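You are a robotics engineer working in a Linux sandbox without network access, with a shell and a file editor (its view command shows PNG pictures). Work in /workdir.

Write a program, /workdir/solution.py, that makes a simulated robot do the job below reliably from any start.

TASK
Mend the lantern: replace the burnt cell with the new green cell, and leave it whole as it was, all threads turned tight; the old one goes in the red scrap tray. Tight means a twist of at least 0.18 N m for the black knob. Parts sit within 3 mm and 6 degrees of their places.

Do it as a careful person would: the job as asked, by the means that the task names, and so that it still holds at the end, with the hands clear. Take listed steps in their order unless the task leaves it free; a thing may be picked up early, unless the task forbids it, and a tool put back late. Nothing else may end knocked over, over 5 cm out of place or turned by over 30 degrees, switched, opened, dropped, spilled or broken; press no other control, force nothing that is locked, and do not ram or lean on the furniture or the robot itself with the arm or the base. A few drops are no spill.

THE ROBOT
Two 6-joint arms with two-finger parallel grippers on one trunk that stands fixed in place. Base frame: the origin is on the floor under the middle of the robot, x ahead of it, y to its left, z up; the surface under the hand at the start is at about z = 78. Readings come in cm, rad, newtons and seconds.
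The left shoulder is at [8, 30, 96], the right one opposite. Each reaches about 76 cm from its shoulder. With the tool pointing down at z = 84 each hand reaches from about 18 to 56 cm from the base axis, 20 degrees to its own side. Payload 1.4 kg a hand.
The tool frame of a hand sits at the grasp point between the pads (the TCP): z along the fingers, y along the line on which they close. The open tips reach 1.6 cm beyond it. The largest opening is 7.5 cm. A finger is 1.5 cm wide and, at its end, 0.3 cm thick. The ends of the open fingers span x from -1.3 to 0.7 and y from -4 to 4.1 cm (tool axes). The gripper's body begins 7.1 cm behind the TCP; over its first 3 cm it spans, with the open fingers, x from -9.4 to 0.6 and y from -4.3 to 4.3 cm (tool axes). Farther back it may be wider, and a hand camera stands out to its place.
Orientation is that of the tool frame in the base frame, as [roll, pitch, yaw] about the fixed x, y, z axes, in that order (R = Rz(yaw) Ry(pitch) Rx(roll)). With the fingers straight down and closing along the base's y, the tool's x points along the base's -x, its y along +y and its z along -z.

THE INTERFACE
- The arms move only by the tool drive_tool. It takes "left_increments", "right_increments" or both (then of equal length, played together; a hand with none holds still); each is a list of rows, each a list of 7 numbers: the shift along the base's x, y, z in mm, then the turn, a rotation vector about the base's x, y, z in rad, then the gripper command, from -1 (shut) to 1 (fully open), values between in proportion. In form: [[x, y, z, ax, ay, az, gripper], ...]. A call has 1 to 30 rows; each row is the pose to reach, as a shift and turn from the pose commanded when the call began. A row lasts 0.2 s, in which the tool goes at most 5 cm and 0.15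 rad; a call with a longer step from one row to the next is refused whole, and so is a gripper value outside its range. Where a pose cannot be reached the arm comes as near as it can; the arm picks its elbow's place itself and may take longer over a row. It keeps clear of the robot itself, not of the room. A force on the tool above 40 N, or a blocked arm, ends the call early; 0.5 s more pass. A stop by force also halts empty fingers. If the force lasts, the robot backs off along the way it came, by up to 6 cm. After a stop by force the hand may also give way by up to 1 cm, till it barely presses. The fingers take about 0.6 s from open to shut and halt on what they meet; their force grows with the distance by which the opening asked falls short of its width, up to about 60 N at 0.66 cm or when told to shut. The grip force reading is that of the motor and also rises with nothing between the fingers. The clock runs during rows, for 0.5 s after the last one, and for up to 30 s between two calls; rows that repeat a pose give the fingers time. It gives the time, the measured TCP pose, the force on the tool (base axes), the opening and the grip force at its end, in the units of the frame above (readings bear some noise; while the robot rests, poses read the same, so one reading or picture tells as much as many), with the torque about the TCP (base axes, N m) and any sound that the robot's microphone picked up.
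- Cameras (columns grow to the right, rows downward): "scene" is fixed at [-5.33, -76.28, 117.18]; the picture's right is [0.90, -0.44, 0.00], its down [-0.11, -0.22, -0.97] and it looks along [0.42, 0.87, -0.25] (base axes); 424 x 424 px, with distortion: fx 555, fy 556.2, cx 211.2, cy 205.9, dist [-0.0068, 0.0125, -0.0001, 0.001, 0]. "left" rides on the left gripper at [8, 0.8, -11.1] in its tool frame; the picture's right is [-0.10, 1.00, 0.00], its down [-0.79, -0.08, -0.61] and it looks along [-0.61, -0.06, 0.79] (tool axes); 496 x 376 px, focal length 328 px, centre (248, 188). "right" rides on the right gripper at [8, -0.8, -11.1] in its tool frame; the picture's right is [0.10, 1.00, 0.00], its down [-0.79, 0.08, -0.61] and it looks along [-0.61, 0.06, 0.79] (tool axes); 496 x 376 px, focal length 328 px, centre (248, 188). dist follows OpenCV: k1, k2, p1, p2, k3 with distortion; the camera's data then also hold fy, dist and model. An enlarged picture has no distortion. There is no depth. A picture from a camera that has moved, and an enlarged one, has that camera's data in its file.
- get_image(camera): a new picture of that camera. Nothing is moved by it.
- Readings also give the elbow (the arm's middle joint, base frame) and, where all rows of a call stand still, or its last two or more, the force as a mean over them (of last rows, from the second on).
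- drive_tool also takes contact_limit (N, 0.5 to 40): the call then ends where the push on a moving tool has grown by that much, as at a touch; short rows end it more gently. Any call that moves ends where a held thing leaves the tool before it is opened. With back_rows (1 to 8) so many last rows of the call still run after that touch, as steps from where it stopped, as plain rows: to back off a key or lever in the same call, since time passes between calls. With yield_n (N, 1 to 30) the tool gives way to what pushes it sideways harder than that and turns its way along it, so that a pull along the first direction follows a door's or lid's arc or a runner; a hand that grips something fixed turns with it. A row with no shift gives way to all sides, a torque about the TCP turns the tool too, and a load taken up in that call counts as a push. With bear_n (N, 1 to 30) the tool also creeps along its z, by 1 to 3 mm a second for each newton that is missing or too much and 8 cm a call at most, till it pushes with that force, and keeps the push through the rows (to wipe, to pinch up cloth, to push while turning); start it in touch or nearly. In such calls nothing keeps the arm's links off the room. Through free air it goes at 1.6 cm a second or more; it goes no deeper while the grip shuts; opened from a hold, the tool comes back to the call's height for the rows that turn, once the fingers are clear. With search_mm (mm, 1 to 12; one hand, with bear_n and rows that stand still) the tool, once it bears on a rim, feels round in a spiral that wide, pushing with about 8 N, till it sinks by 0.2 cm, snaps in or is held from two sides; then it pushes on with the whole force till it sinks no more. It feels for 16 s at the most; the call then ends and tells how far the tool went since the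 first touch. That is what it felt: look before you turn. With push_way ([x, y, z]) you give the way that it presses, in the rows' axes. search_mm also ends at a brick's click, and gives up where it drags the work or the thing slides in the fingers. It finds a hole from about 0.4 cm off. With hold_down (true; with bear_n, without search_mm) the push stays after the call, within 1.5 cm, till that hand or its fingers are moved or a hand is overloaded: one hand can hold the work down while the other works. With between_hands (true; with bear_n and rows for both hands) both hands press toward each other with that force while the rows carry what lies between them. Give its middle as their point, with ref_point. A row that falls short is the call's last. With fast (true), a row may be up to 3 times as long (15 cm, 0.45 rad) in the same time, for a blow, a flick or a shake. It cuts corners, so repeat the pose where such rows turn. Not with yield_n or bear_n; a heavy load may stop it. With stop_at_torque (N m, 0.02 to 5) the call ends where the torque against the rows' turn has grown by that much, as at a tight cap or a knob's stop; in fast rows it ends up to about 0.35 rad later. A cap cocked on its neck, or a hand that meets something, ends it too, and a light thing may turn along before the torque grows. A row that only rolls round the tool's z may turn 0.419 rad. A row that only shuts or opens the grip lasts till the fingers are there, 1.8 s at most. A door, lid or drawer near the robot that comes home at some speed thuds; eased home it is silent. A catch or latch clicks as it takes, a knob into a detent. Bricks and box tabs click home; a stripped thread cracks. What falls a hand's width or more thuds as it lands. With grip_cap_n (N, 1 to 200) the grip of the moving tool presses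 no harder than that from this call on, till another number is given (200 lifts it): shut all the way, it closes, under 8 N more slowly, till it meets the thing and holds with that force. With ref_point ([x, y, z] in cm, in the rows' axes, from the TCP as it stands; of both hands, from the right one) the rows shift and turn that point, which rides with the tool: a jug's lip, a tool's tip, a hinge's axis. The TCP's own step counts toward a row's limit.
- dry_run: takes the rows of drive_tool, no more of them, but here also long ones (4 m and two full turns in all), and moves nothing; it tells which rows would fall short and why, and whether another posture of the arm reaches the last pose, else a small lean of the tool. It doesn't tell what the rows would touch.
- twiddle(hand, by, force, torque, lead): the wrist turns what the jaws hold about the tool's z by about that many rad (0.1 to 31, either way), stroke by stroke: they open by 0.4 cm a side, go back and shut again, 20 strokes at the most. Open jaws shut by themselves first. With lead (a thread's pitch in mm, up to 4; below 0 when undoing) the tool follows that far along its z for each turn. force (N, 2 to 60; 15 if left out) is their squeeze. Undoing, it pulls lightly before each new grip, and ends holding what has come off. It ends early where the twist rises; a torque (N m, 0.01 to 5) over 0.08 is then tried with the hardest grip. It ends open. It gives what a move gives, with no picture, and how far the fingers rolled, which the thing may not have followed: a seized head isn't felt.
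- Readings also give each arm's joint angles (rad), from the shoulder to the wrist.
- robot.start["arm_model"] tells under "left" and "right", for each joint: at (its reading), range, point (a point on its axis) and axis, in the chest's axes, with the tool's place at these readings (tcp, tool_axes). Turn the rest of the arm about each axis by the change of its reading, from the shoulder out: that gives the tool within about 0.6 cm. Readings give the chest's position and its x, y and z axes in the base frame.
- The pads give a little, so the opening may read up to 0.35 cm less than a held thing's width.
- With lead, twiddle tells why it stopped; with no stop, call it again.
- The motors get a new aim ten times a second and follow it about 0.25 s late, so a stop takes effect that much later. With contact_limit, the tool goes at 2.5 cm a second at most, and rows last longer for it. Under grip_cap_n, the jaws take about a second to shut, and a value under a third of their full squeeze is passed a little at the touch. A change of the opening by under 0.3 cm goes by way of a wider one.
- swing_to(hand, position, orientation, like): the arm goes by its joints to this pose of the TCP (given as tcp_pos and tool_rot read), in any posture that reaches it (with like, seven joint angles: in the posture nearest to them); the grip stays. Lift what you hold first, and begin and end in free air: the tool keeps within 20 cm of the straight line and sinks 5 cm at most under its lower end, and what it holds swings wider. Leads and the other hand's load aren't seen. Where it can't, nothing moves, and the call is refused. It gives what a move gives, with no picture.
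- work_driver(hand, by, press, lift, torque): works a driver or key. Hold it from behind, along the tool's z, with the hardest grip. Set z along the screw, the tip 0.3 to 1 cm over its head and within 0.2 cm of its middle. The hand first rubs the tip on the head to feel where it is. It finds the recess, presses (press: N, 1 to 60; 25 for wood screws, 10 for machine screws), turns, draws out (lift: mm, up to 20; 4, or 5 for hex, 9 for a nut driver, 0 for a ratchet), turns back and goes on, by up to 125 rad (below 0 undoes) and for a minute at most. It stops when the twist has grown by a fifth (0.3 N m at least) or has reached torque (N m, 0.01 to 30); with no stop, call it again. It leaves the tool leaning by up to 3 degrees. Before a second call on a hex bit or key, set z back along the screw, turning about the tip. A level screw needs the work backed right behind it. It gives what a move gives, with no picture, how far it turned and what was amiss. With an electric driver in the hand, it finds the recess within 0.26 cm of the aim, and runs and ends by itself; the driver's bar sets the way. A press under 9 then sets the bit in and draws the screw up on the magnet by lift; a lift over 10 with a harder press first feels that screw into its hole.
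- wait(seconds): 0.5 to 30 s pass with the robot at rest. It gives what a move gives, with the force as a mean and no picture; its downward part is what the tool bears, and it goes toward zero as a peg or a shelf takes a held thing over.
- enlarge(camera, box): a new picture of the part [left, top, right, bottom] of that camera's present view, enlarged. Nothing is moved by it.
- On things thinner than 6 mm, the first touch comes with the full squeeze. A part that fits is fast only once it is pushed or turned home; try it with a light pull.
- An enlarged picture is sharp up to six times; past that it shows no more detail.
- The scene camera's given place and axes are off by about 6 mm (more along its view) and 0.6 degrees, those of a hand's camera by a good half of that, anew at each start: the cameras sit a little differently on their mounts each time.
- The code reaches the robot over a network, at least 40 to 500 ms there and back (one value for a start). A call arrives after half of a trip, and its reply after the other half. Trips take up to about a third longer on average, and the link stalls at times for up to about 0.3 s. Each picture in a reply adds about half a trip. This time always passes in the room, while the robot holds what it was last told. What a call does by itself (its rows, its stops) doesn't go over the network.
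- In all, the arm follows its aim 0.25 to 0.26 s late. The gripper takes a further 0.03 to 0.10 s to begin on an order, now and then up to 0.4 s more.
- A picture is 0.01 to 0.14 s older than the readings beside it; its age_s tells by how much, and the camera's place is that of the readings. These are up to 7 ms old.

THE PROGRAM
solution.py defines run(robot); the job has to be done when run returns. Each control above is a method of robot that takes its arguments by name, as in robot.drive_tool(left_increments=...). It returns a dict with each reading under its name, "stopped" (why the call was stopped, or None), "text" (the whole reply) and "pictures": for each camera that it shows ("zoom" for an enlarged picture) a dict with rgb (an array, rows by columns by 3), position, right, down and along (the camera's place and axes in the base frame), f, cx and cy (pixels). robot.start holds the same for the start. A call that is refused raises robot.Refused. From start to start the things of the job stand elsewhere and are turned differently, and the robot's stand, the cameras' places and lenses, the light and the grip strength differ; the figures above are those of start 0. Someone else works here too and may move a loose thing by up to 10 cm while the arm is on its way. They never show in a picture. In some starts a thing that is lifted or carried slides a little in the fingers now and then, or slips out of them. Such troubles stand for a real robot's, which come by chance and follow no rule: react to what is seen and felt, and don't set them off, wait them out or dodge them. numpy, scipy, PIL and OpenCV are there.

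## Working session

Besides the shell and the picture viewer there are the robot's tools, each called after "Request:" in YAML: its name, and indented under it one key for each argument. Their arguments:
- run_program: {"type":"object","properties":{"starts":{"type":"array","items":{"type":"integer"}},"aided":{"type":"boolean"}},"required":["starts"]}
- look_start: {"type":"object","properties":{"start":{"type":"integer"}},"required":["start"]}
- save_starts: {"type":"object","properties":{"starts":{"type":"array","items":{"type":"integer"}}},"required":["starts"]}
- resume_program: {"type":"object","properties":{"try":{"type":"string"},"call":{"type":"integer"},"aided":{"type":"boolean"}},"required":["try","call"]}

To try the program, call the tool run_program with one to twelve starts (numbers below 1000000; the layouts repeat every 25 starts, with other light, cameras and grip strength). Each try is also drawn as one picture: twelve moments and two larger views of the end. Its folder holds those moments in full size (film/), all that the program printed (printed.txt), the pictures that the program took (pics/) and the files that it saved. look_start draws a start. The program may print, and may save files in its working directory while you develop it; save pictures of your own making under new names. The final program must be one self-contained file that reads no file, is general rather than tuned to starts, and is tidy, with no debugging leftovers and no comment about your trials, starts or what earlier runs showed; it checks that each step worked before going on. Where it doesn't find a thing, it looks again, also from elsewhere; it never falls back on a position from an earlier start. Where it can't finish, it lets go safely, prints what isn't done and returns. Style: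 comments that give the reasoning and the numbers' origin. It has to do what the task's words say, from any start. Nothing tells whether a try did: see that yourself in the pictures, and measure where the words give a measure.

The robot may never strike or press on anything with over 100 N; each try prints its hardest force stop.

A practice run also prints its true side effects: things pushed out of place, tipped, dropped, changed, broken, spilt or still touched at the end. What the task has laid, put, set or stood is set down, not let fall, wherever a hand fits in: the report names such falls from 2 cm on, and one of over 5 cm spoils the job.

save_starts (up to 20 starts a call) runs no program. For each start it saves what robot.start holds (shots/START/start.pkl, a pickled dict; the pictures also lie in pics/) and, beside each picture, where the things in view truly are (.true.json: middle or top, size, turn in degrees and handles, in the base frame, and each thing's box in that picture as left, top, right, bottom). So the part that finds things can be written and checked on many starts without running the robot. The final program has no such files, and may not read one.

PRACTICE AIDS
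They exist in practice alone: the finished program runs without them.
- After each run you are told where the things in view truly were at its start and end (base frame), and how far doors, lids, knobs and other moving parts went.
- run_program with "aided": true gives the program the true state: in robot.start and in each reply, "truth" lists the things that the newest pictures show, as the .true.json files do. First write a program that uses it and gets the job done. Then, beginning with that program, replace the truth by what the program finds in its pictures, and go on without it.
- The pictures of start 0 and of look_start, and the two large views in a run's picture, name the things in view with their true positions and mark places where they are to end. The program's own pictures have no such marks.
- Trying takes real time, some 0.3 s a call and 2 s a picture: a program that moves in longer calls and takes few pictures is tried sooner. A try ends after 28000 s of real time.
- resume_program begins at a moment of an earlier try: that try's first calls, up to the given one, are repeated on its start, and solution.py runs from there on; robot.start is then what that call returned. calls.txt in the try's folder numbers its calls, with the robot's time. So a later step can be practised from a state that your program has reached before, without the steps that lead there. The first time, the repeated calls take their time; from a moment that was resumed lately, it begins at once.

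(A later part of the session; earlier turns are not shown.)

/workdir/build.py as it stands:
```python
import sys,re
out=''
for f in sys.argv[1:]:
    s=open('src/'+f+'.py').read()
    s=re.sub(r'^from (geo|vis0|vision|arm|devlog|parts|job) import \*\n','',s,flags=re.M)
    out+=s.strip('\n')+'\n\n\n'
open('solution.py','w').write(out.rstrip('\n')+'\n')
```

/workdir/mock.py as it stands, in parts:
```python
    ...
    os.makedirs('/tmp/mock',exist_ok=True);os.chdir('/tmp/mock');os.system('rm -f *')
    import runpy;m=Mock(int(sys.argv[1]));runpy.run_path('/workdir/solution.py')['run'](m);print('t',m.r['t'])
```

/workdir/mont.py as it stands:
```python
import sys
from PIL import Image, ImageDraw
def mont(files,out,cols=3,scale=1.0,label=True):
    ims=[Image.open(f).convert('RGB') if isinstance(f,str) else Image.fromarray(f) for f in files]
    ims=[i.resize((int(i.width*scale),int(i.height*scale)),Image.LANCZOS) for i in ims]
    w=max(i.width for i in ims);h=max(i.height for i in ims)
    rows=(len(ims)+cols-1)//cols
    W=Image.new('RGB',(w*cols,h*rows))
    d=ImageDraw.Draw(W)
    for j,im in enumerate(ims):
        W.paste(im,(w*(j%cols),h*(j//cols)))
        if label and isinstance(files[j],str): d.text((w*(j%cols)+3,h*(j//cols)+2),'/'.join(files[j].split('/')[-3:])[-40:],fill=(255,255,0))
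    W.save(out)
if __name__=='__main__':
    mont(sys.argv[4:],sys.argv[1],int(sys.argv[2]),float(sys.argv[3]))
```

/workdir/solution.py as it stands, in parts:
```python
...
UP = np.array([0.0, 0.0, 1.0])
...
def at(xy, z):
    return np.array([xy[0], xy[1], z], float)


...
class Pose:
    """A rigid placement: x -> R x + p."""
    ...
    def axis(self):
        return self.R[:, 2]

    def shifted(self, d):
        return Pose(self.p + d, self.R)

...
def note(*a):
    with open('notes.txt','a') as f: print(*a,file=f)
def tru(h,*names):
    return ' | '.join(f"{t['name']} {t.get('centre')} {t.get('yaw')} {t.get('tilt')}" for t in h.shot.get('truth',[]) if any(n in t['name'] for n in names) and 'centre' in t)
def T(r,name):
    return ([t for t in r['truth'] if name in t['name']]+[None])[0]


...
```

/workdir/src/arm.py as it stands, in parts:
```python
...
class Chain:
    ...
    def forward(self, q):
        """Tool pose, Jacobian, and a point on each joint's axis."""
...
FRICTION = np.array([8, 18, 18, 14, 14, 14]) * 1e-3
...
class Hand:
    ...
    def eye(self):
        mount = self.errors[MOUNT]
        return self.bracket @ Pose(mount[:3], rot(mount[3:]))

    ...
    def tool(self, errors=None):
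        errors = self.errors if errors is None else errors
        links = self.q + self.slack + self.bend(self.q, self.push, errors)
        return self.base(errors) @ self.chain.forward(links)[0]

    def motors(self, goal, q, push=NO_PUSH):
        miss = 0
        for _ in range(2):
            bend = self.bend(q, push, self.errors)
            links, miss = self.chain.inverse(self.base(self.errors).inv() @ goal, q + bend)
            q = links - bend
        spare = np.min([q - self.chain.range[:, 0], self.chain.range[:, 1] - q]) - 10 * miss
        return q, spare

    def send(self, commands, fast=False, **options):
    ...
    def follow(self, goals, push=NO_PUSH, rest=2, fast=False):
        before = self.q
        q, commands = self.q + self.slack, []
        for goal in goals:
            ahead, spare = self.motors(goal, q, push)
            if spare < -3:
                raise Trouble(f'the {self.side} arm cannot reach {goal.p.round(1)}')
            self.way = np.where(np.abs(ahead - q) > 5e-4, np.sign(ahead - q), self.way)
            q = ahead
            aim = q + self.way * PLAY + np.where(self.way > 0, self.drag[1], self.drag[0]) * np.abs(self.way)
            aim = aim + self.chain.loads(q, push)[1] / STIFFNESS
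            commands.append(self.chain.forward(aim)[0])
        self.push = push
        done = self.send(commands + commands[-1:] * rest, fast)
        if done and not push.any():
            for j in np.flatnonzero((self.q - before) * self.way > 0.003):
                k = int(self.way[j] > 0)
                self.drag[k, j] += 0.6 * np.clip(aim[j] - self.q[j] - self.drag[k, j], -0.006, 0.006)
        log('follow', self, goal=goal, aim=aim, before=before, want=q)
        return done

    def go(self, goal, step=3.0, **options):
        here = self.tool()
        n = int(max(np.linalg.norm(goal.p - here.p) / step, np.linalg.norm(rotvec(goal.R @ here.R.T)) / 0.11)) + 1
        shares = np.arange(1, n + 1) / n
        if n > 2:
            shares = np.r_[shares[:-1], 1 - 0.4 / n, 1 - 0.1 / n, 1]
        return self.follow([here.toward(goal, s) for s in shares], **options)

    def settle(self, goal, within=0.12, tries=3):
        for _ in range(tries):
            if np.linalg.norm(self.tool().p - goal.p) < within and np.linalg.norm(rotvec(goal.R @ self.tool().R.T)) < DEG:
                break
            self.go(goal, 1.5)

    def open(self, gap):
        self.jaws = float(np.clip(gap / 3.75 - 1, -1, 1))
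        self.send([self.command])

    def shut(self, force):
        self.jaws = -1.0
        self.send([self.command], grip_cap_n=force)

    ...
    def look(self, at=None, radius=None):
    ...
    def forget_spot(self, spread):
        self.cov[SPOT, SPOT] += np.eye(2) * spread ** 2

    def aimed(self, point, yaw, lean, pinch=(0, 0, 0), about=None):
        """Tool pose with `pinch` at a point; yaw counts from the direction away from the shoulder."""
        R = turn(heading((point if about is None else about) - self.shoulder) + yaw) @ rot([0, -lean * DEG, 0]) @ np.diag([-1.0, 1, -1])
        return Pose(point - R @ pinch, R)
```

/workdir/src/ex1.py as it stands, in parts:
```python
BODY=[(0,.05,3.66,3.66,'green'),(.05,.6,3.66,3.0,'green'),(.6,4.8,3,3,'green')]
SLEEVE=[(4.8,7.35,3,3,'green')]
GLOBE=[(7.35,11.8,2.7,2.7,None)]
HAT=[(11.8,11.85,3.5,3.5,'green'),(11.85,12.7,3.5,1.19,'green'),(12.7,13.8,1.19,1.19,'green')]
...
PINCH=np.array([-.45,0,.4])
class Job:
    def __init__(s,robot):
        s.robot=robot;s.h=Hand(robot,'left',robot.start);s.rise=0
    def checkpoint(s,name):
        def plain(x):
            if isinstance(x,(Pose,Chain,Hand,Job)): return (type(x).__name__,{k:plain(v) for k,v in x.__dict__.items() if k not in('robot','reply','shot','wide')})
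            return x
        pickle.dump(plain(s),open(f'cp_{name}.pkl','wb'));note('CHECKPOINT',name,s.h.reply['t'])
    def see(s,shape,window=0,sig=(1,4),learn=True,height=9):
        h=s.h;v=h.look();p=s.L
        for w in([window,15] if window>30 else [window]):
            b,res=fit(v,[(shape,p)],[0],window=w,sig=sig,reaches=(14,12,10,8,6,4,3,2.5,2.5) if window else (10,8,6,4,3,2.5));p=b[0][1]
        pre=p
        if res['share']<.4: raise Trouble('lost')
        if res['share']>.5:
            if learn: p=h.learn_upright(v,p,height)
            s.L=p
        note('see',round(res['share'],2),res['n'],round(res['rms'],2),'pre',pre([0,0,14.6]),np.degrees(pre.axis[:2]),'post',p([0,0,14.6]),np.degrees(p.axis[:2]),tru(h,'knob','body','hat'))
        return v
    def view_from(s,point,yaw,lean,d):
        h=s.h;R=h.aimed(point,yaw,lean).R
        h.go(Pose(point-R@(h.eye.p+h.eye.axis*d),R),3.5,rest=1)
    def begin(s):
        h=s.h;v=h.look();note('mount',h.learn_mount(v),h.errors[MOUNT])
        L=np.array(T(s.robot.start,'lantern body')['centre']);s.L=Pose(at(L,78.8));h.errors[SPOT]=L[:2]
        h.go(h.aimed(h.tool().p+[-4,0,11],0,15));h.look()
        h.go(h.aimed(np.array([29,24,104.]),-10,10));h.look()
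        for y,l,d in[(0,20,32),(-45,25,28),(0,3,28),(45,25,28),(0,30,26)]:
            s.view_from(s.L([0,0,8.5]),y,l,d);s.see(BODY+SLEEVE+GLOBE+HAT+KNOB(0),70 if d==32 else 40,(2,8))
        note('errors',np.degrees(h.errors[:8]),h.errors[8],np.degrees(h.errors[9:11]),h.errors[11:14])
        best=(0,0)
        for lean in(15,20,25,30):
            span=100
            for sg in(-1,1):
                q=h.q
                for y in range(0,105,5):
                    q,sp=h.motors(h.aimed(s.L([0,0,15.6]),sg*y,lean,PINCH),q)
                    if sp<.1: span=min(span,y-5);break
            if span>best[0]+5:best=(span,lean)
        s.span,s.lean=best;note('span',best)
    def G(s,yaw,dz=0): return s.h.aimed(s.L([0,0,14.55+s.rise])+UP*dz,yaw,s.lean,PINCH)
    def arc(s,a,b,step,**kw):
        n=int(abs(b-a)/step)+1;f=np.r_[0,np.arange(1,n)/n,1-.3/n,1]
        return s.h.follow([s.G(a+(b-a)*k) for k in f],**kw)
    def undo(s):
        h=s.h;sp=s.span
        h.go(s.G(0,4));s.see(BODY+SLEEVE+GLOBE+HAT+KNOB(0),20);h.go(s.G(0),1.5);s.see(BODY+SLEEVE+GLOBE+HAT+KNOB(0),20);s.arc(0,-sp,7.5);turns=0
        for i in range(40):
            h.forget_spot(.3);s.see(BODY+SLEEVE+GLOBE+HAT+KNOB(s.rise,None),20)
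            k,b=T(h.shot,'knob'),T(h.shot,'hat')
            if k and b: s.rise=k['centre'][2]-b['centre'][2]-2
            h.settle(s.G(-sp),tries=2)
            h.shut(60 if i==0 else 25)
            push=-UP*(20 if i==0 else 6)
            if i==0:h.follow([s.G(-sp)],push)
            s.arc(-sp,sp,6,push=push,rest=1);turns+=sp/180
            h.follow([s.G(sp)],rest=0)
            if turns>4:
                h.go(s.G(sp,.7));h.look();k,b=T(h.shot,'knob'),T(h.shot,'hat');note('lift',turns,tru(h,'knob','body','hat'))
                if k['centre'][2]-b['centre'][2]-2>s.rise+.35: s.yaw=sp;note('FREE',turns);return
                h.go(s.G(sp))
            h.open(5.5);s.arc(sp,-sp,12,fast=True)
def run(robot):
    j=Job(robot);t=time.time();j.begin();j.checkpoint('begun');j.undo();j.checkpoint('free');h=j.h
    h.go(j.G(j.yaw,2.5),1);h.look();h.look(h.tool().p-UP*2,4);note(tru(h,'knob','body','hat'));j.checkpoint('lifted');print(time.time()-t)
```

```bash
cd /workdir; python3 - <<'E'
s=open('src/arm.py').read()
s=s.replace("self.chain.range[:, 1] - q]) - 10 * miss","np.minimum(self.chain.range[:, 1], [9, 9, 9, 1.4, 9, 9]) - q]) - 10 * miss")
s=s.replace("""0.006, 0.006)
""","""0.006, 0.006)
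            self.drag = np.clip(self.drag, [-1.7 * FRICTION, 0.3 * FRICTION], [-0.3 * FRICTION, 1.7 * FRICTION])
""")
s+='''
    def pinching(self, point, yaw, lean, ahead=0.4):
        """Tool pose for an upright round thing: the fingertips' lowest corner is level with `point` on its axis."""
        pose = self.aimed(point, yaw, lean, (0.5, 0, 1.6))
        return pose.shifted(-np.cross(pose.R[:, 1], UP) * ahead)
'''
open('src/arm.py','w').write(s)
s=open('src/ex1.py').read()
s=s.replace("def G(s,yaw,dz=0): return s.h.aimed(s.L([0,0,14.55+s.rise])+UP*dz,yaw,s.lean,PINCH)","def G(s,yaw,dz=0): return s.h.pinching(s.L([0,0,s.ztip+s.rise])+UP*dz,yaw,s.lean)")
s=s.replace("s.rise=0\n","s.rise=0;s.ztip=13.4\n",1).replace("for lean in(15,20,25,30):","for lean in(15,20,25,30,35):")
s=s.replace("            h.open(5.5);s.arc","            h.open(5.5)\n            if turns>3: s.ztip=14.0\n            s.arc")
s=s[:s.index('def run(robot)')]+'''    def spy(s,z):
        r=s.r;r.look();r.look(s.L([0,0,z]),5)
    def park(s,lift,drop,dx,dy,lean,ztip):
        h=s.h;top=s.L([0,0,ztip]);up=top+UP*lift
        h.go(h.pinching(top+UP*1,0,lean),.5);h.go(h.pinching(up,0,lean),1);h.look();h.look(s.L([0,0,14]),4);note(tru(h,'knob','body','hat','globe','tower','cell'));s.spy(ztip+lift-2)
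        p=up+[dx,dy,0];h.go(h.pinching(p,0,lean),2);low=p-UP*(lift+drop)
        h.go(h.pinching(low+UP*1,0,lean),2);h.look();h.go(h.pinching(low-UP*.1,0,lean),.4);h.open(7.5);h.look();h.look(low,4);note(tru(h,'knob','body','hat','globe','tower','cell'))
        h.go(h.pinching(low+UP*6,0,lean),2);h.look();h.look(low,4);h.go(h.pinching(at(p,97),0,25))
    def pick(s,shape,ztip,lean,force):
        h=s.h;h.go(h.pinching(s.L([0,0,18])-[3,0,0],0,lean));h.forget_spot(.5);s.see(shape,20);h.look(s.L([0,0,11]),5)
        h.go(h.pinching(s.L([0,0,16]),0,lean));h.go(h.pinching(s.L([0,0,ztip]),0,lean),1.5);s.see(shape,10,learn=False);h.settle(h.pinching(s.L([0,0,ztip]),0,lean));h.shut(force);h.look()
    def strip(s,apart):
        h=s.h;h.go(s.G(s.yaw,2.5),1);s.ztip+=2.5;s.arc(s.yaw,0,7);s.ztip-=1.5
        r=s.r=Hand(s.robot,'right',s.robot.start);p=s.L([0,0,17]);R=r.aimed(p,0,68).R
        r.go(r.aimed(r.tool().p+[-4,0,8],0,30));r.go(Pose(p-R@(r.eye.p+r.eye.axis*36),R))
        s.park(2,14.8+s.rise,-3,30,max(25,s.lean),s.ztip+s.rise);s.checkpoint('knob')
        s.pick(BODY+SLEEVE+GLOBE+HAT,12.9,25,15);s.park(5,11.5,-3,22,25,12.9);s.checkpoint('hat')
        if apart:
            s.pick(BODY+SLEEVE+GLOBE,10,25,10);s.park(8.5,7.6,5,16,25,10)
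            s.pick(BODY+SLEEVE,10,25,20);s.park(11.5,4.8,-3,11,25,10)
        else:
            s.pick(BODY+SLEEVE+GLOBE,5.6,32,20);s.park(11.5,4.8,-3,12,32,5.6)
        s.checkpoint('open')
        for y,l,d in[(0,20,27),(0,-10,30),(-55,10,27),(55,10,27)]:
            s.view_from(s.L([0,0,9]),y,l,d);h.look();h.look(s.L([0,0,5.5]),4.5);note(tru(h,'knob','body','hat','globe','tower','cell'))
def limits(robot):
    h=Hand(robot,'left',robot.start);h.go(h.aimed(h.tool().p+[-4,0,11],0,15))
    def goq(q):
        q0=h.q.copy();n=int(np.abs(q-q0).max()/.25)+1;h.send([h.chain.forward(q0+(q-q0)*(k+1)/n)[0] for k in range(n)]+[h.chain.forward(q)[0]]*2,fast=True)
    goq(np.array([-.3,.1,1.2,1.2,1.57,0]))
    for j5 in(1.57,1.25,.95,1.9):
        for j6 in(-2,-1.5,-1,-.5,0,.5,1,1.5,2)[::1 if j5 in(1.57,.95) else -1]:
            q=np.array([-.3,.1,1.2,1.53,j5,j6]);goq(q);note('lim',j5,j6,h.q[3].round(3),((q-h.q)*1e3).round(0),h.reply['text'].count('reach'))
def run(robot):
    c=T(robot.start,'green cell');L=T(robot.start,'lantern body')['centre']
    if L[1]==25: return limits(robot)
    j=Job(robot);t=time.time();j.begin();j.checkpoint('begun');j.undo();j.checkpoint('free');j.strip(L[1]==20);print(time.time()-t)
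'''
open('src/ex1.py','w').write(s)
E
python3 build.py geo vis0 arm devlog ex1; sed "s/j.undo();/j.yaw=j.span;j.ztip=14;/; s/raise Trouble('lost')/pass/" solution.py > /tmp/s.py; sed -i 's#/workdir/solution.py#'"'"'+(sys.argv[2] if len(sys.argv)>2 else "/workdir/solution.py")+'"'"'#' mock.py; for s in 3 0 5 1; do python3 mock.py $s /tmp/s.py 2>&1 | tail -3; grep span /tmp/mock/notes.txt; done
```

```text
  File "/tmp/s.py", line 348, in follow
    raise Trouble(f'the {self.side} arm cannot reach {goal.p.round(1)}')
<run_path>.Trouble: the left arm cannot reach [ 31.1  23.6 101.8]
span (100, 15)
  File "/tmp/s.py", line 348, in follow
    raise Trouble(f'the {self.side} arm cannot reach {goal.p.round(1)}')
<run_path>.Trouble: the left arm cannot reach [ 35.9  18.5 101.4]
span (85, 15)
  File "/tmp/s.py", line 348, in follow
    raise Trouble(f'the {self.side} arm cannot reach {goal.p.round(1)}')
<run_path>.Trouble: the left arm cannot reach [41.  10.5 99.5]
span (60, 25)
t 62.400000000000006
```

```bash
cd /workdir; sed -i 's/(0,-10,30)/(0,0,27)/' src/ex1.py; python3 build.py geo vis0 arm devlog ex1; sed "s/j.undo();/j.yaw=j.span;j.ztip=14;/; s/raise Trouble('lost')/pass/" solution.py > /tmp/s.py; for s in 3 0 5; do python3 mock.py $s /tmp/s.py 2>&1 | tail -1; done
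```

```text
t 154.79999999999993
t 124.09999999999995
<run_path>.Trouble: the left arm cannot reach [41.7 10.  98.4]
```

Request:
run_program:
  starts: [3,0,5,1]
  aided: true

```text
start 3: the program ran to its end; ended at 442 s after 244 calls; force stops 0; side effects: none; picture: runs/013_start3/film.png
truly, at the start (base frame, cm): green cell middle [41.2, 13.2, 82.0], turned -117.0 degrees; light tower middle [38.5, 20.0, 86.9], turned -90.0 degrees; lantern globe middle [38.5, 20.0, 88.5], turned -90.0 degrees; lantern hat middle [38.5, 20.0, 91.4], turned -90.0 degrees; black knob middle [38.5, 20.0, 93.4], turned -90.0 degrees; red scrap tray top [36.6, -4.4, 79.2], turned 15.0 degrees; lantern body middle [38.5, 20.0, 86.2], turned -90.0 degrees; battery lead middle [38.4, -40.8, 79.1], turned to 0.0 degrees (shut 0.0, open 110.0); battery lead middle [37.5, -40.6, 79.0], turned to -0.0 degrees (shut 0.0, open 110.0); grey rework board middle [37.5, 20.0, 79.5], turned -90.0 degrees; battery lead middle [38.8, -41.6, 79.3], turned to 0.0 degrees (shut 0.0, open 110.0); battery middle [45.1, -43.0, 79.3], turned 3.0 degrees; battery middle [38.7, -45.4, 79.3], turned 174.0 degrees; driver board middle [42.7, -45.2, 78.6], turned to 0.0 degrees (shut 0.0, open 170.0); battery middle [49.7, -43.0, 79.3], turned 6.0 degrees; driver board middle [52.6, -44.8, 78.6], turned to -0.0 degrees (shut 0.0, open 170.0)
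truly, at the end (base frame, cm): green cell middle [41.2, 13.2, 82.0], turned -117.0 degrees; green cell middle [37.9, 24.3, 82.5], turned -75.0 degrees; light tower middle [35.2, 33.9, 82.1], turned -54.0 degrees; lantern globe middle [43.0, 39.0, 80.9], turned -48.0 degrees; lantern hat middle [35.3, 45.0, 79.9], turned -34.0 degrees; black knob middle [35.6, 53.3, 79.6], turned -101.0 degrees; burnt cell middle [38.6, 21.5, 82.5], turned -75.0 degrees; red scrap tray top [36.6, -4.4, 79.2], turned 15.0 degrees; red scrap tray middle [36.6, -4.4, 80.5], turned 15.0 degrees; lantern body middle [38.3, 22.9, 86.2], turned -75.0 degrees; grey rework board middle [37.5, 20.0, 79.5], turned -90.0 degrees; lantern leaflet middle [61.4, 23.3, 91.3], turned -90.0 degrees
truly, parts that move: battery lead turns from 0 (shut) to 110 (open) degrees: 0 at the start, 0 to 0 on the way, 0 at the end; battery lead turns from 0 (shut) to 110 (open) degrees: -0 at the start, -0 to -0 on the way, -0 at the end; battery lead turns from 0 (shut) to 110 (open) degrees: 0 at the start, 0 to 0 on the way, 0 at the end; driver board turns from 0 (shut) to 170 (open) degrees: 0 at the start, 0 to 0 on the way, 0 at the end; driver board turns from 0 (shut) to 170 (open) degrees: -0 at the start, -0 to -0 on the way, -0 at the end; battery lead turns from 0 (shut) to 110 (open) degrees: 0 at the start, 0 to 0 on the way, 0 at the end; driver board turns from 0 (shut) to 170 (open) degrees: 0 at the start, 0 to 0 on the way, 0 at the end; green press button slides from 0 (shut) to 5 (open) mm: -0 at the start, -0 to -0 on the way, -0 at the end
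1175.188529253006

start 0: the program ran to its end; ended at 381 s after 225 calls; force stops 1, the hardest at 50 N; side effects: none; picture: runs/013_start0/film.png
truly, at the start (base frame, cm): green cell middle [31.6, -0.4, 82.0], turned 160.0 degrees; light tower middle [43.5, 15.0, 86.9], turned -90.0 degrees; lantern globe middle [43.5, 15.0, 88.5], turned -90.0 degrees; lantern hat middle [43.5, 15.0, 91.4], turned -90.0 degrees; black knob middle [43.5, 15.0, 93.4], turned -90.0 degrees; red scrap tray top [42.5, -13.5, 79.2], turned -90.0 degrees; lantern body middle [43.5, 15.0, 86.2], turned -90.0 degrees; grey rework board middle [42.5, 15.0, 79.5], turned -90.0 degrees; battery lead middle [42.5, -45.6, 79.0], turned to -0.0 degrees (shut 0.0, open 110.0); battery lead middle [43.4, -45.8, 79.1], turned to 0.0 degrees (shut 0.0, open 110.0); red scrap tray middle [42.5, -13.5, 80.5], turned -90.0 degrees; battery lead middle [41.9, -46.1, 78.9], turned to 0.0 degrees (shut 0.0, open 110.0); battery lead middle [43.8, -46.6, 79.3], turned to 0.0 degrees (shut 0.0, open 110.0); driver board middle [41.2, -48.2, 78.6], turned to -0.0 degrees (shut 0.0, open 170.0); battery middle [43.7, -50.4, 79.3], turned 174.0 degrees; battery middle [50.1, -48.0, 79.3], turned 3.0 degrees
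truly, at the end (base frame, cm): green cell middle [31.6, -0.4, 82.0], turned 160.0 degrees; green cell middle [37.8, 16.3, 82.5], turned -5.0 degrees; light tower middle [35.0, 28.1, 82.1], turned 17.0 degrees; lantern globe middle [35.0, 28.1, 83.7], turned 17.0 degrees; lantern hat middle [35.6, 37.9, 79.9], turned 38.0 degrees; black knob middle [35.8, 46.1, 79.6], turned 109.0 degrees; burnt cell middle [40.7, 16.0, 82.5], turned -5.0 degrees; red scrap tray top [42.5, -13.5, 79.2], turned -90.0 degrees; lantern body middle [39.3, 16.1, 86.2], turned -5.0 degrees; red scrap tray middle [42.5, -13.5, 80.5], turned -90.0 degrees; grey rework board middle [42.5, 15.0, 79.5], turned -90.0 degrees; lantern leaflet middle [67.1, 16.7, 91.3], turned -89.0 degrees
truly, parts that move: battery lead turns from 0 (shut) to 110 (open) degrees: -0 at the start, -0 to -0 on the way, -0 at the end; battery lead turns from 0 (shut) to 110 (open) degrees: 0 at the start, 0 to 0 on the way, 0 at the end; battery lead turns from 0 (shut) to 110 (open) degrees: 0 at the start, 0 to 0 on the way, 0 at the end; battery lead turns from 0 (shut) to 110 (open) degrees: 0 at the start, 0 to 0 on the way, 0 at the end; driver board turns from 0 (shut) to 170 (open) degrees: -0 at the start, -0 to -0 on the way, -0 at the end; driver board turns from 0 (shut) to 170 (open) degrees: -0 at the start, -0 to -0 on the way, -0 at the end; driver board turns from 0 (shut) to 170 (open) degrees: 0 at the start, 0 to 0 on the way, 0 at the end; driver board turns from 0 (shut) to 170 (open) degrees: -0 at the start, -0 to -0 on the way, -0 at the end
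1105.1851053237915

start 5: the program crashed; ended at 419 s after 233 calls; force stops 0; side effects: none; picture: runs/013_start5/film.png
truly, at the start (base frame, cm): green cell middle [51.9, -13.7, 82.0], turned -141.0 degrees; light tower middle [48.5, 5.0, 86.9], turned -90.0 degrees; lantern globe middle [48.5, 5.0, 88.5], turned -90.0 degrees; lantern hat middle [48.5, 5.0, 91.4], turned -90.0 degrees; black knob middle [48.5, 5.0, 93.4], turned -90.0 degrees; red scrap tray top [47.5, -23.5, 79.2], turned -90.0 degrees; red scrap tray middle [47.5, -23.5, 80.5], turned -90.0 degrees; lantern body middle [48.5, 5.0, 86.2], turned -90.0 degrees; grey rework board middle [47.5, 5.0, 79.5], turned -90.0 degrees; battery middle [38.8, -58.0, 79.3], turned -4.0 degrees; driver board middle [40.9, -60.0, 78.6], turned to -0.0 degrees (shut 0.0, open 170.0); battery middle [48.7, -60.4, 79.3], turned 174.0 degrees; green press button middle [74.6, -29.1, 85.7], slid to -0.0 (shut 0.0, open 0.5); thin nylon block middle [75.5, -37.8, 84.0], turned -78.0 degrees; battery tray middle [51.5, -65.0, 79.1], turned -90.0 degrees; driver board middle [62.6, -59.8, 78.6], turned to -0.0 degrees (shut 0.0, open 170.0)
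truly, at the end (base frame, cm): green cell middle [51.9, -13.7, 82.0], turned -141.0 degrees; green cell middle [47.5, 8.2, 82.5], turned -66.0 degrees; light tower middle [45.1, 18.9, 82.1], turned -53.0 degrees; lantern globe middle [45.1, 18.8, 83.7], turned -53.0 degrees; lantern hat middle [44.7, 28.7, 79.9], turned -38.0 degrees; black knob middle [45.3, 36.6, 79.6], turned -44.0 degrees; burnt cell middle [48.7, 5.6, 82.5], turned -66.0 degrees; lantern body middle [48.1, 6.9, 86.2], turned -66.0 degrees; grey rework board middle [47.5, 5.0, 79.5], turned -90.0 degrees; red scrap tray middle [47.5, -23.5, 80.5], turned -90.0 degrees; lantern leaflet middle [72.5, 5.0, 91.3], turned -90.0 degrees
truly, parts that move: driver board turns from 0 (shut) to 170 (open) degrees: -0 at the start, -0 to -0 on the way, -0 at the end; green press button slides from 0 (shut) to 5 (open) mm: -0 at the start, -0 to -0 on the way, -0 at the end; driver board turns from 0 (shut) to 170 (open) degrees: -0 at the start, -0 to -0 on the way, -0 at the end; driver board turns from 0 (shut) to 170 (open) degrees: -0 at the start, -0 to -0 on the way, -0 at the end
Traceback (most recent call last):
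  File "solution.py", line 607, in run
    j=Job(robot);t=time.time();j.begin();j.checkpoint('begun');j.undo();j.checkpoint('free');j.strip(L[1]==20);print(time.time()-t)
                                                                                             ~~~~~~~^^^^^^^^^^
  File "solution.py", line 595, in strip
    s.view_from(s.L([0,0,9]),y,l,d);h.look();h.look(s.L([0,0,5.5]),4.5);note(tru(h,'knob','body','hat','globe','tower','cell'))
    ~~~~~~~~~~~^^^^^^^^^^^^^^^^^^^^
  File "solution.py", line 528, in view_from
    h.go(Pose(point-R@(h.eye.p+h.eye.axis*d),R),3.5,rest=1)
    ~~~~^^^^^^^^^^^^^^^^^^^^^^^^^^^^^^^^^^^^^^^^^^^^^^^^^^^
  File "solution.py", line 370, in go
    return self.follow([here.toward(goal, s) for s in shares], **options)
           ~~~~~~~~~~~^^^^^^^^^^^^^^^^^^^^^^^^^^^^^^^^^^^^^^^^^^^^^^^^^^^
  File "solution.py", line 348, in follow
    raise Trouble(f'the {self.side} arm cannot reach {goal.p.round(1)}')
<run_path>.Trouble: the left arm cannot reach [39.9 11.5 98.5]

start 1: the program ran to its end; ended at 76 s after 38 calls; force stops 0; side effects: none; picture: runs/013_start1/film.png
truly, at the start (base frame, cm): green cell middle [36.0, 28.6, 82.0], turned 102.0 degrees; light tower middle [43.5, 25.0, 86.9], turned -90.0 degrees; lantern globe middle [43.5, 25.0, 88.5], turned -90.0 degrees; lantern hat middle [43.5, 25.0, 91.4], turned -90.0 degrees; black knob middle [43.5, 25.0, 93.4], turned -90.0 degrees; red scrap tray top [42.5, -3.5, 79.2], turned -90.0 degrees; battery lead middle [42.5, -35.6, 79.0], turned to -0.0 degrees (shut 0.0, open 110.0); battery lead middle [41.9, -36.1, 78.9], turned to 0.0 degrees (shut 0.0, open 110.0); battery lead middle [43.4, -35.8, 79.1], turned to 0.0 degrees (shut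 0.0, open 110.0); driver board middle [41.2, -38.2, 78.6], turned to -0.0 degrees (shut 0.0, open 170.0); battery middle [33.8, -38.0, 79.3], turned -4.0 degrees; battery middle [43.7, -40.4, 79.3], turned 174.0 degrees; driver board middle [35.9, -40.0, 78.6], turned to -0.0 degrees (shut 0.0, open 170.0); battery lead middle [35.6, -42.1, 78.9], turned to 0.0 degrees (shut 0.0, open 110.0); lantern body middle [43.5, 25.0, 86.2], turned -90.0 degrees; battery middle [50.1, -38.0, 79.3], turned 3.0 degrees
truly, at the end (base frame, cm): green cell middle [36.0, 28.6, 82.0], turned 102.0 degrees; light tower middle [43.5, 25.0, 86.9], turned -90.0 degrees; lantern globe middle [43.5, 25.0, 88.5], turned -90.0 degrees; lantern hat middle [43.5, 25.0, 91.4], turned -90.0 degrees; black knob middle [43.5, 25.0, 93.4], turned -90.0 degrees; red scrap tray top [42.5, -3.5, 79.2], turned -90.0 degrees; battery lead middle [42.5, -35.6, 79.0], turned to -0.0 degrees (shut 0.0, open 110.0); battery lead middle [41.9, -36.1, 78.9], turned to 0.0 degrees (shut 0.0, open 110.0); battery lead middle [43.4, -35.8, 79.1], turned to 0.0 degrees (shut 0.0, open 110.0); driver board middle [41.2, -38.2, 78.6], turned to -0.0 degrees (shut 0.0, open 170.0); battery middle [33.8, -38.0, 79.3], turned -4.0 degrees; battery middle [43.7, -40.4, 79.3], turned 174.0 degrees; driver board middle [35.9, -40.0, 78.6], turned to -0.0 degrees (shut 0.0, open 170.0); battery lead middle [35.6, -42.1, 78.9], turned to 0.0 degrees (shut 0.0, open 110.0); battery middle [50.1, -38.0, 79.3], turned 3.0 degrees; driver board middle [47.7, -40.2, 78.6], turned to 0.0 degrees (shut 0.0, open 170.0)
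truly, parts that move: battery lead turns from 0 (shut) to 110 (open) degrees: -0 at the start, -0 to -0 on the way, -0 at the end; battery lead turns from 0 (shut) to 110 (open) degrees: 0 at the start, 0 to 0 on the way, 0 at the end; battery lead turns from 0 (shut) to 110 (open) degrees: 0 at the start, 0 to 0 on the way, 0 at the end; driver board turns from 0 (shut) to 170 (open) degrees: -0 at the start, -0 to -0 on the way, -0 at the end; driver board turns from 0 (shut) to 170 (open) degrees: -0 at the start, -0 to -0 on the way, -0 at the end; battery lead turns from 0 (shut) to 110 (open) degrees: 0 at the start, 0 to 0 on the way, 0 at the end; driver board turns from 0 (shut) to 170 (open) degrees: 0 at the start, 0 to 0 on the way, 0 at the end
```

```bash
cd /workdir; grep lim runs/013_start1/notes.txt | awk '{printf "%s/%s:%s ", $2,$3,$4} END{print ""}'; cat > sn.sh <<'E'
sed "s/\[''\]//; s/black knob/K/g; s/lantern body/B/g; s/lantern hat/H/g; s/lantern globe/G/; s/light tower/T/; s/green cell/gc/g; s/burnt cell/bc/; s/\.0 / /g; s/, / /g; s/  */ /g"
E
for s in 3 0 5; do echo start $s; grep -E "^see|^lift|FREE|span|stopped" runs/013_start$s/notes.txt | tail -n +8 | sh sn.sh | sed 's/pre.*post//; s/H \[[^|]*|//' | cut -c1-130 | head -22; done; ls runs/013_start3/pics/*.png | wc -l
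```

```text
1.57/-2:1.51 1.57/-1.5:1.514 1.57/-1:1.522 1.57/-0.5:1.523 1.57/0:1.522 1.57/0.5:1.525 1.57/1:1.522 1.57/1.5:1.522 1.57/2:1.52 1.25/2:1.517 1.25/1.5:1.518 1.25/1:1.519 1.25/0.5:1.52 1.25/0:1.52 1.25/-0.5:1.518 1.25/-1:1.519 1.25/-1.5:1.519 1.25/-2:1.519 0.95/-2:1.513 0.95/-1.5:1.515 0.95/-1:1.521 0.95/-0.5:1.519 0.95/0:1.522 0.95/0.5:1.522 0.95/1:1.522 0.95/1.5:1.523 0.95/2:1.521 1.9/2:1.536 1.9/1.5:1.536 1.9/1:1.535 1.9/0.5:1.536 1.9/0:1.535 1.9/-0.5:1.536 1.9/-1:1.536 1.9/-1.5:1.534 1.9/-2:1.536 
start 3
see 0.79 309 0.37  [37.57 19.63 93.49] [ 0.29 -0.09]  K [38.5 20.0 93.4] -90 0 | B [38.5 20.0 86.2] -90 0
see 0.91 258 0.29  [37.63 19.71 93.44] [0.47 0.05]  K [38.5 20.0 93.4] -90 0 | B [38.5 20.0 86.2] -90 0
see 0.89 242 0.3  [37.67 19.74 93.42] [ 0.25 -0.04]  K [38.5 20.0 93.5] 110 0 | B [38.5 20.0 86.2] -89 0
see 0.89 239 0.34  [37.67 20.11 93.43] [ 0.34 -0.06]  K [38.6 20.4 93.5] -51 0 | B [38.6 20.4 86.2] -88 0
see 0.87 239 0.35  [37.67 20.16 93.42] [-0.05 -0.02]  K [38.6 20.4 93.6] 149 0 | B [38.6 20.4 86.2] -87 0
see 0.85 240 0.34  [37.74 20.2 93.41] [-0.07 -0.08]  K [38.6 20.5 93.7] -12 0 | B [38.6 20.5 86.2] -86 0
see 0.86 240 0.33  [37.84 20.19 93.43] [ 0.22 -0.25]  K [38.6 20.5 93.7] -172 0 | B [38.6 20.5 86.2] -84 0
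see 0.89 244 0.36  [37.79 20.2 93.37] [ 0.14 -0.18]  K [38.6 20.5 93.8] 27 0 | B [38.6 20.5 86.2] -83 0
see 0.88 247 0.33  [37.82 20.2 93.41] [0.19 0. ]  K [38.6 20.5 93.8] -133 0 | B [38.6 20.5 86.2] -80 0
lift 4.444444444444444  K [38.3 21.6 94.1] 67 1 | B [38.2 21.7 86.4] -78 1
see 0.83 223 0.3  [37.83 21.15 93.45] [-0.21 0.31]  K [38.6 21.3 93.9] 67 0 | B [38.6 21.3 86.2] -78 0
lift 4.999999999999999  K [38.3 21.8 94.2] -92 1 | B [38.1 22.0 86.5] -77 1
see 0.89 237 0.32  [37.73 21.78 93.41] [ 0.29 -0.02]  K [38.5 22.0 93.9] -92 0 | B [38.5 22.0 86.2] -77 0
lift 5.5555555555555545  K [38.2 22.7 94.2] 108 1 | B [38.1 22.7 86.4] -76 1
see 0.97 225 0.36  [37.48 22.63 93.44] [0.05 0.08]  K [38.3 22.8 94.0] 108 0 | B [38.3 22.8 86.2] -77 0
lift 6.11111111111111  K [38.0 23.6 94.9] -52 1 | B [38.3 22.9 86.2] -75 0
FREE 6.11111111111111
see 0.87 227 0.3  [37.39 22.69 93.48] [-0.3 -0.05]  K [35.6 53.3 79.6] -101 0 | B [38.3 22.9 86.2] -75 0
see 0.89 238 0.35  [37.16 22.61 93.53] [0.11 0.07]  K [35.6 53.3 79.6] -101 0 | B [38.3 22.9 86.2] -75 0
see 0.92 72 0.34  [37.19 22.75 93.39] [-0.94 0.14]  K [35.6 53.3 79.6] -101 0 | B [38.3 22.9 86.2] -75 0
see 0.96 114 0.42  [36.87 22.64 93.56] [-0.91 0.55]  K [35.6 53.3 79.6] -101 0 | B [38.3 22.9 86.2] -75 0
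see 0.9 106 0.36  [36.98 22.61 93.52] [-1.24 -0.4 ]  K [35.6 53.3 79.6] -101 0 | B [38.3 22.9 86.2] -75 0
start 0
see 0.9 311 0.33  [39.98 14.48 93.45] [ 0.18 -0.01]  K [43.5 15.0 93.4] -90 0 | B [43.5 15.0 86.2] -90 0
see 0.99 250 0.28  [40. 14.34 93.43] [0.28 0.22]  K [43.5 15.0 93.4] -90 0 | B [43.5 15.0 86.2] -90 0
see 0.96 221 0.28  [39.95 14.37 93.41] [0.19 0.07]  K [43.4 15.0 93.5] 111 0 | B [43.4 15.0 86.2] -89 0
see 0.91 223 0.39  [39.54 14.3 93.44] [0. 0.02]  K [43.0 15.0 93.5] -48 0 | B [43.0 15.0 86.2] -81 0
see 0.96 225 0.36  [38.77 14.42 93.43] [ 0.12 -0.12]  K [42.2 15.1 93.6] 151 0 | B [42.2 15.1 86.2] -65 0
see 0.97 229 0.35  [38.13 14.48 93.47] [0.22 0.03]  K [41.5 15.2 93.6] -8 0 | B [41.5 15.2 86.2] -50 0
see 0.96 223 0.36  [37.84 14.55 93.41] [ 0.47 -0.16]  K [41.3 15.2 93.7] -168 0 | B [41.3 15.2 86.2] -45 0
see 0.92 230 0.36  [37.18 14.8 93.4 ] [-0.16 0.26]  K [40.7 15.3 93.8] 32 0 | B [40.7 15.3 86.2] -34 0
see 0.97 227 0.35  [36.71 14.86 93.48] [ 0.08 -0.01]  K [40.2 15.5 93.8] -127 0 | B [40.2 15.5 86.2] -22 0
lift 4.444444444444444  K [40.0 15.5 93.9] 73 0 | B [39.9 15.5 86.2] -18 0
see 0.96 223 0.31  [36.5 14.9 93.44] [0.11 0.08]  K [39.9 15.5 93.9] 73 0 | B [39.9 15.5 86.2] -19 0
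lift 4.999999999999999  K [39.7 15.4 94.0] -87 1 | B [39.6 15.5 86.3] -12 1
see 0.96 233 0.33  [36.19 14.93 93.47] [0.07 0.1 ]  K [39.6 15.5 93.9] -87 0 | B [39.6 15.5 86.2] -12 0
lift 5.5555555555555545  K [39.4 15.5 94.1] 112 1 | B [39.2 15.6 86.4] -7 1
see 0.96 224 0.35  [36.05 15.25 93.36] [-0.03 0.43]  K [39.5 15.7 94.0] 112 0 | B [39.5 15.7 86.2] -7 0
lift 6.11111111111111  K [39.2 16.0 94.2] -48 1 | B [39.1 16.1 86.4] -5 1
see 0.97 223 0.4  [35.87 15.6 93.43] [0.05 0.05]  K [39.3 16.1 94.0] -48 0 | B [39.3 16.1 86.2] -6 0
lift 6.666666666666665  K [39.1 16.1 94.7] 152 1 | B [39.3 16.1 86.2] -5 0
FREE 6.666666666666665
 mv t 283.6 at [24.97 -6.64 88.07] err [-0.32 -3.59 -1.39] [-7.4 6.4 -3.8] e [ 72. 164. 43. -356. -15. -22.] F [-1.7 -1.7 6.3] [-1
see 0.89 214 0.4  [35.73 15.82 93.41] [-0.15 0.61]  K [35.8 46.1 79.6] 109 0 | B [39.3 16.1 86.2] -5 0
see 0.79 252 0.49  [35.74 15.7 93.54] [0.32 0.04]  K [35.8 46.1 79.6] 109 0 | B [39.3 16.1 86.2] -5 0
start 5
see 0.79 282 0.43  [46.77 4.85 93.37] [0.06 0.02]  K [48.5 5.0 93.4] -90 0
see 0.86 210 0.37  [47.01 4.81 93.46] [0.53 0.39]  K [48.5 5.0 93.4] -90 0
see 0.86 198 0.47  [47.06 4.85 93.42] [0.72 0.06]  K [48.5 5.1 93.5] 50 0
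see 0.85 202 0.4  [47.07 4.92 93.54] [0.39 0.12]  K [48.5 5.1 93.5] -169 0
see 0.87 200 0.38  [46.98 5.01 93.43] [0.22 0.09]  K [48.5 5.2 93.5] -29 0
see 0.86 196 0.41  [47.16 5. 93.53] [0.34 0.23]  K [48.5 5.2 93.6] 110 0
see 0.86 204 0.42  [47.27 4.96 93.51] [0.17 0.15]  K [48.5 5.2 93.6] -111 0
see 0.87 211 0.47  [47.26 4.9 93.46] [ 0.43 -0.04]  K [48.5 5.1 93.7] 29 0
see 0.85 210 0.37  [47.22 4.89 93.43] [0.13 0.18]  K [48.5 5.1 93.7] 168 0
see 0.91 203 0.32  [47.18 4.88 93.41] [0.02 0.17]  K [48.5 5.1 93.7] -53 0
see 0.9 199 0.31  [47.13 4.91 93.4 ] [0.11 0.07]  K [48.5 5.1 93.8] 88 0
see 0.9 197 0.3  [46.94 4.93 93.36] [-0.21 0.15]  K [48.4 5.1 93.8] -132 0
lift 4.277777777777778  K [48.5 5.3 93.9] 7 1
see 0.92 185 0.3  [46.96 5.24 93.38] [0.02 0.17]  K [48.4 5.4 93.9] 7 0
lift 4.666666666666667  K [48.4 5.6 93.9] 147 1
see 0.91 188 0.34  [47.01 5.33 93.37] [0.13 0.14]  K [48.3 5.5 93.9] 146 0
lift 5.055555555555556  K [48.4 5.5 94.0] -74 0
see 0.93 188 0.34  [46.96 5.41 93.34] [0.41 0.18]  K [48.3 5.6 93.9] -74 0
lift 5.4444444444444455  K [48.2 6.1 94.4] 67 2
see 0.99 166 0.25  [46.68 6.29 93.42] [ 0.1 -0.08]  K [48.0 6.5 94.0] 66 0
lift 5.833333333333335  K [48.3 6.8 94.1] -154 1
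see 0.98 169 0.29  [46.74 6.69 93.4 ] [-0.1 -0.15]  K [48.1 6.9 94.0] -154 0
84
```

```bash
cd /workdir; python3 mont.py m.png 4 0.8 $(ls runs/013_start3/pics/*.png | tail -8) $(ls runs/013_start0/pics/*.png | tail -8)
```

```text
(no output)
```

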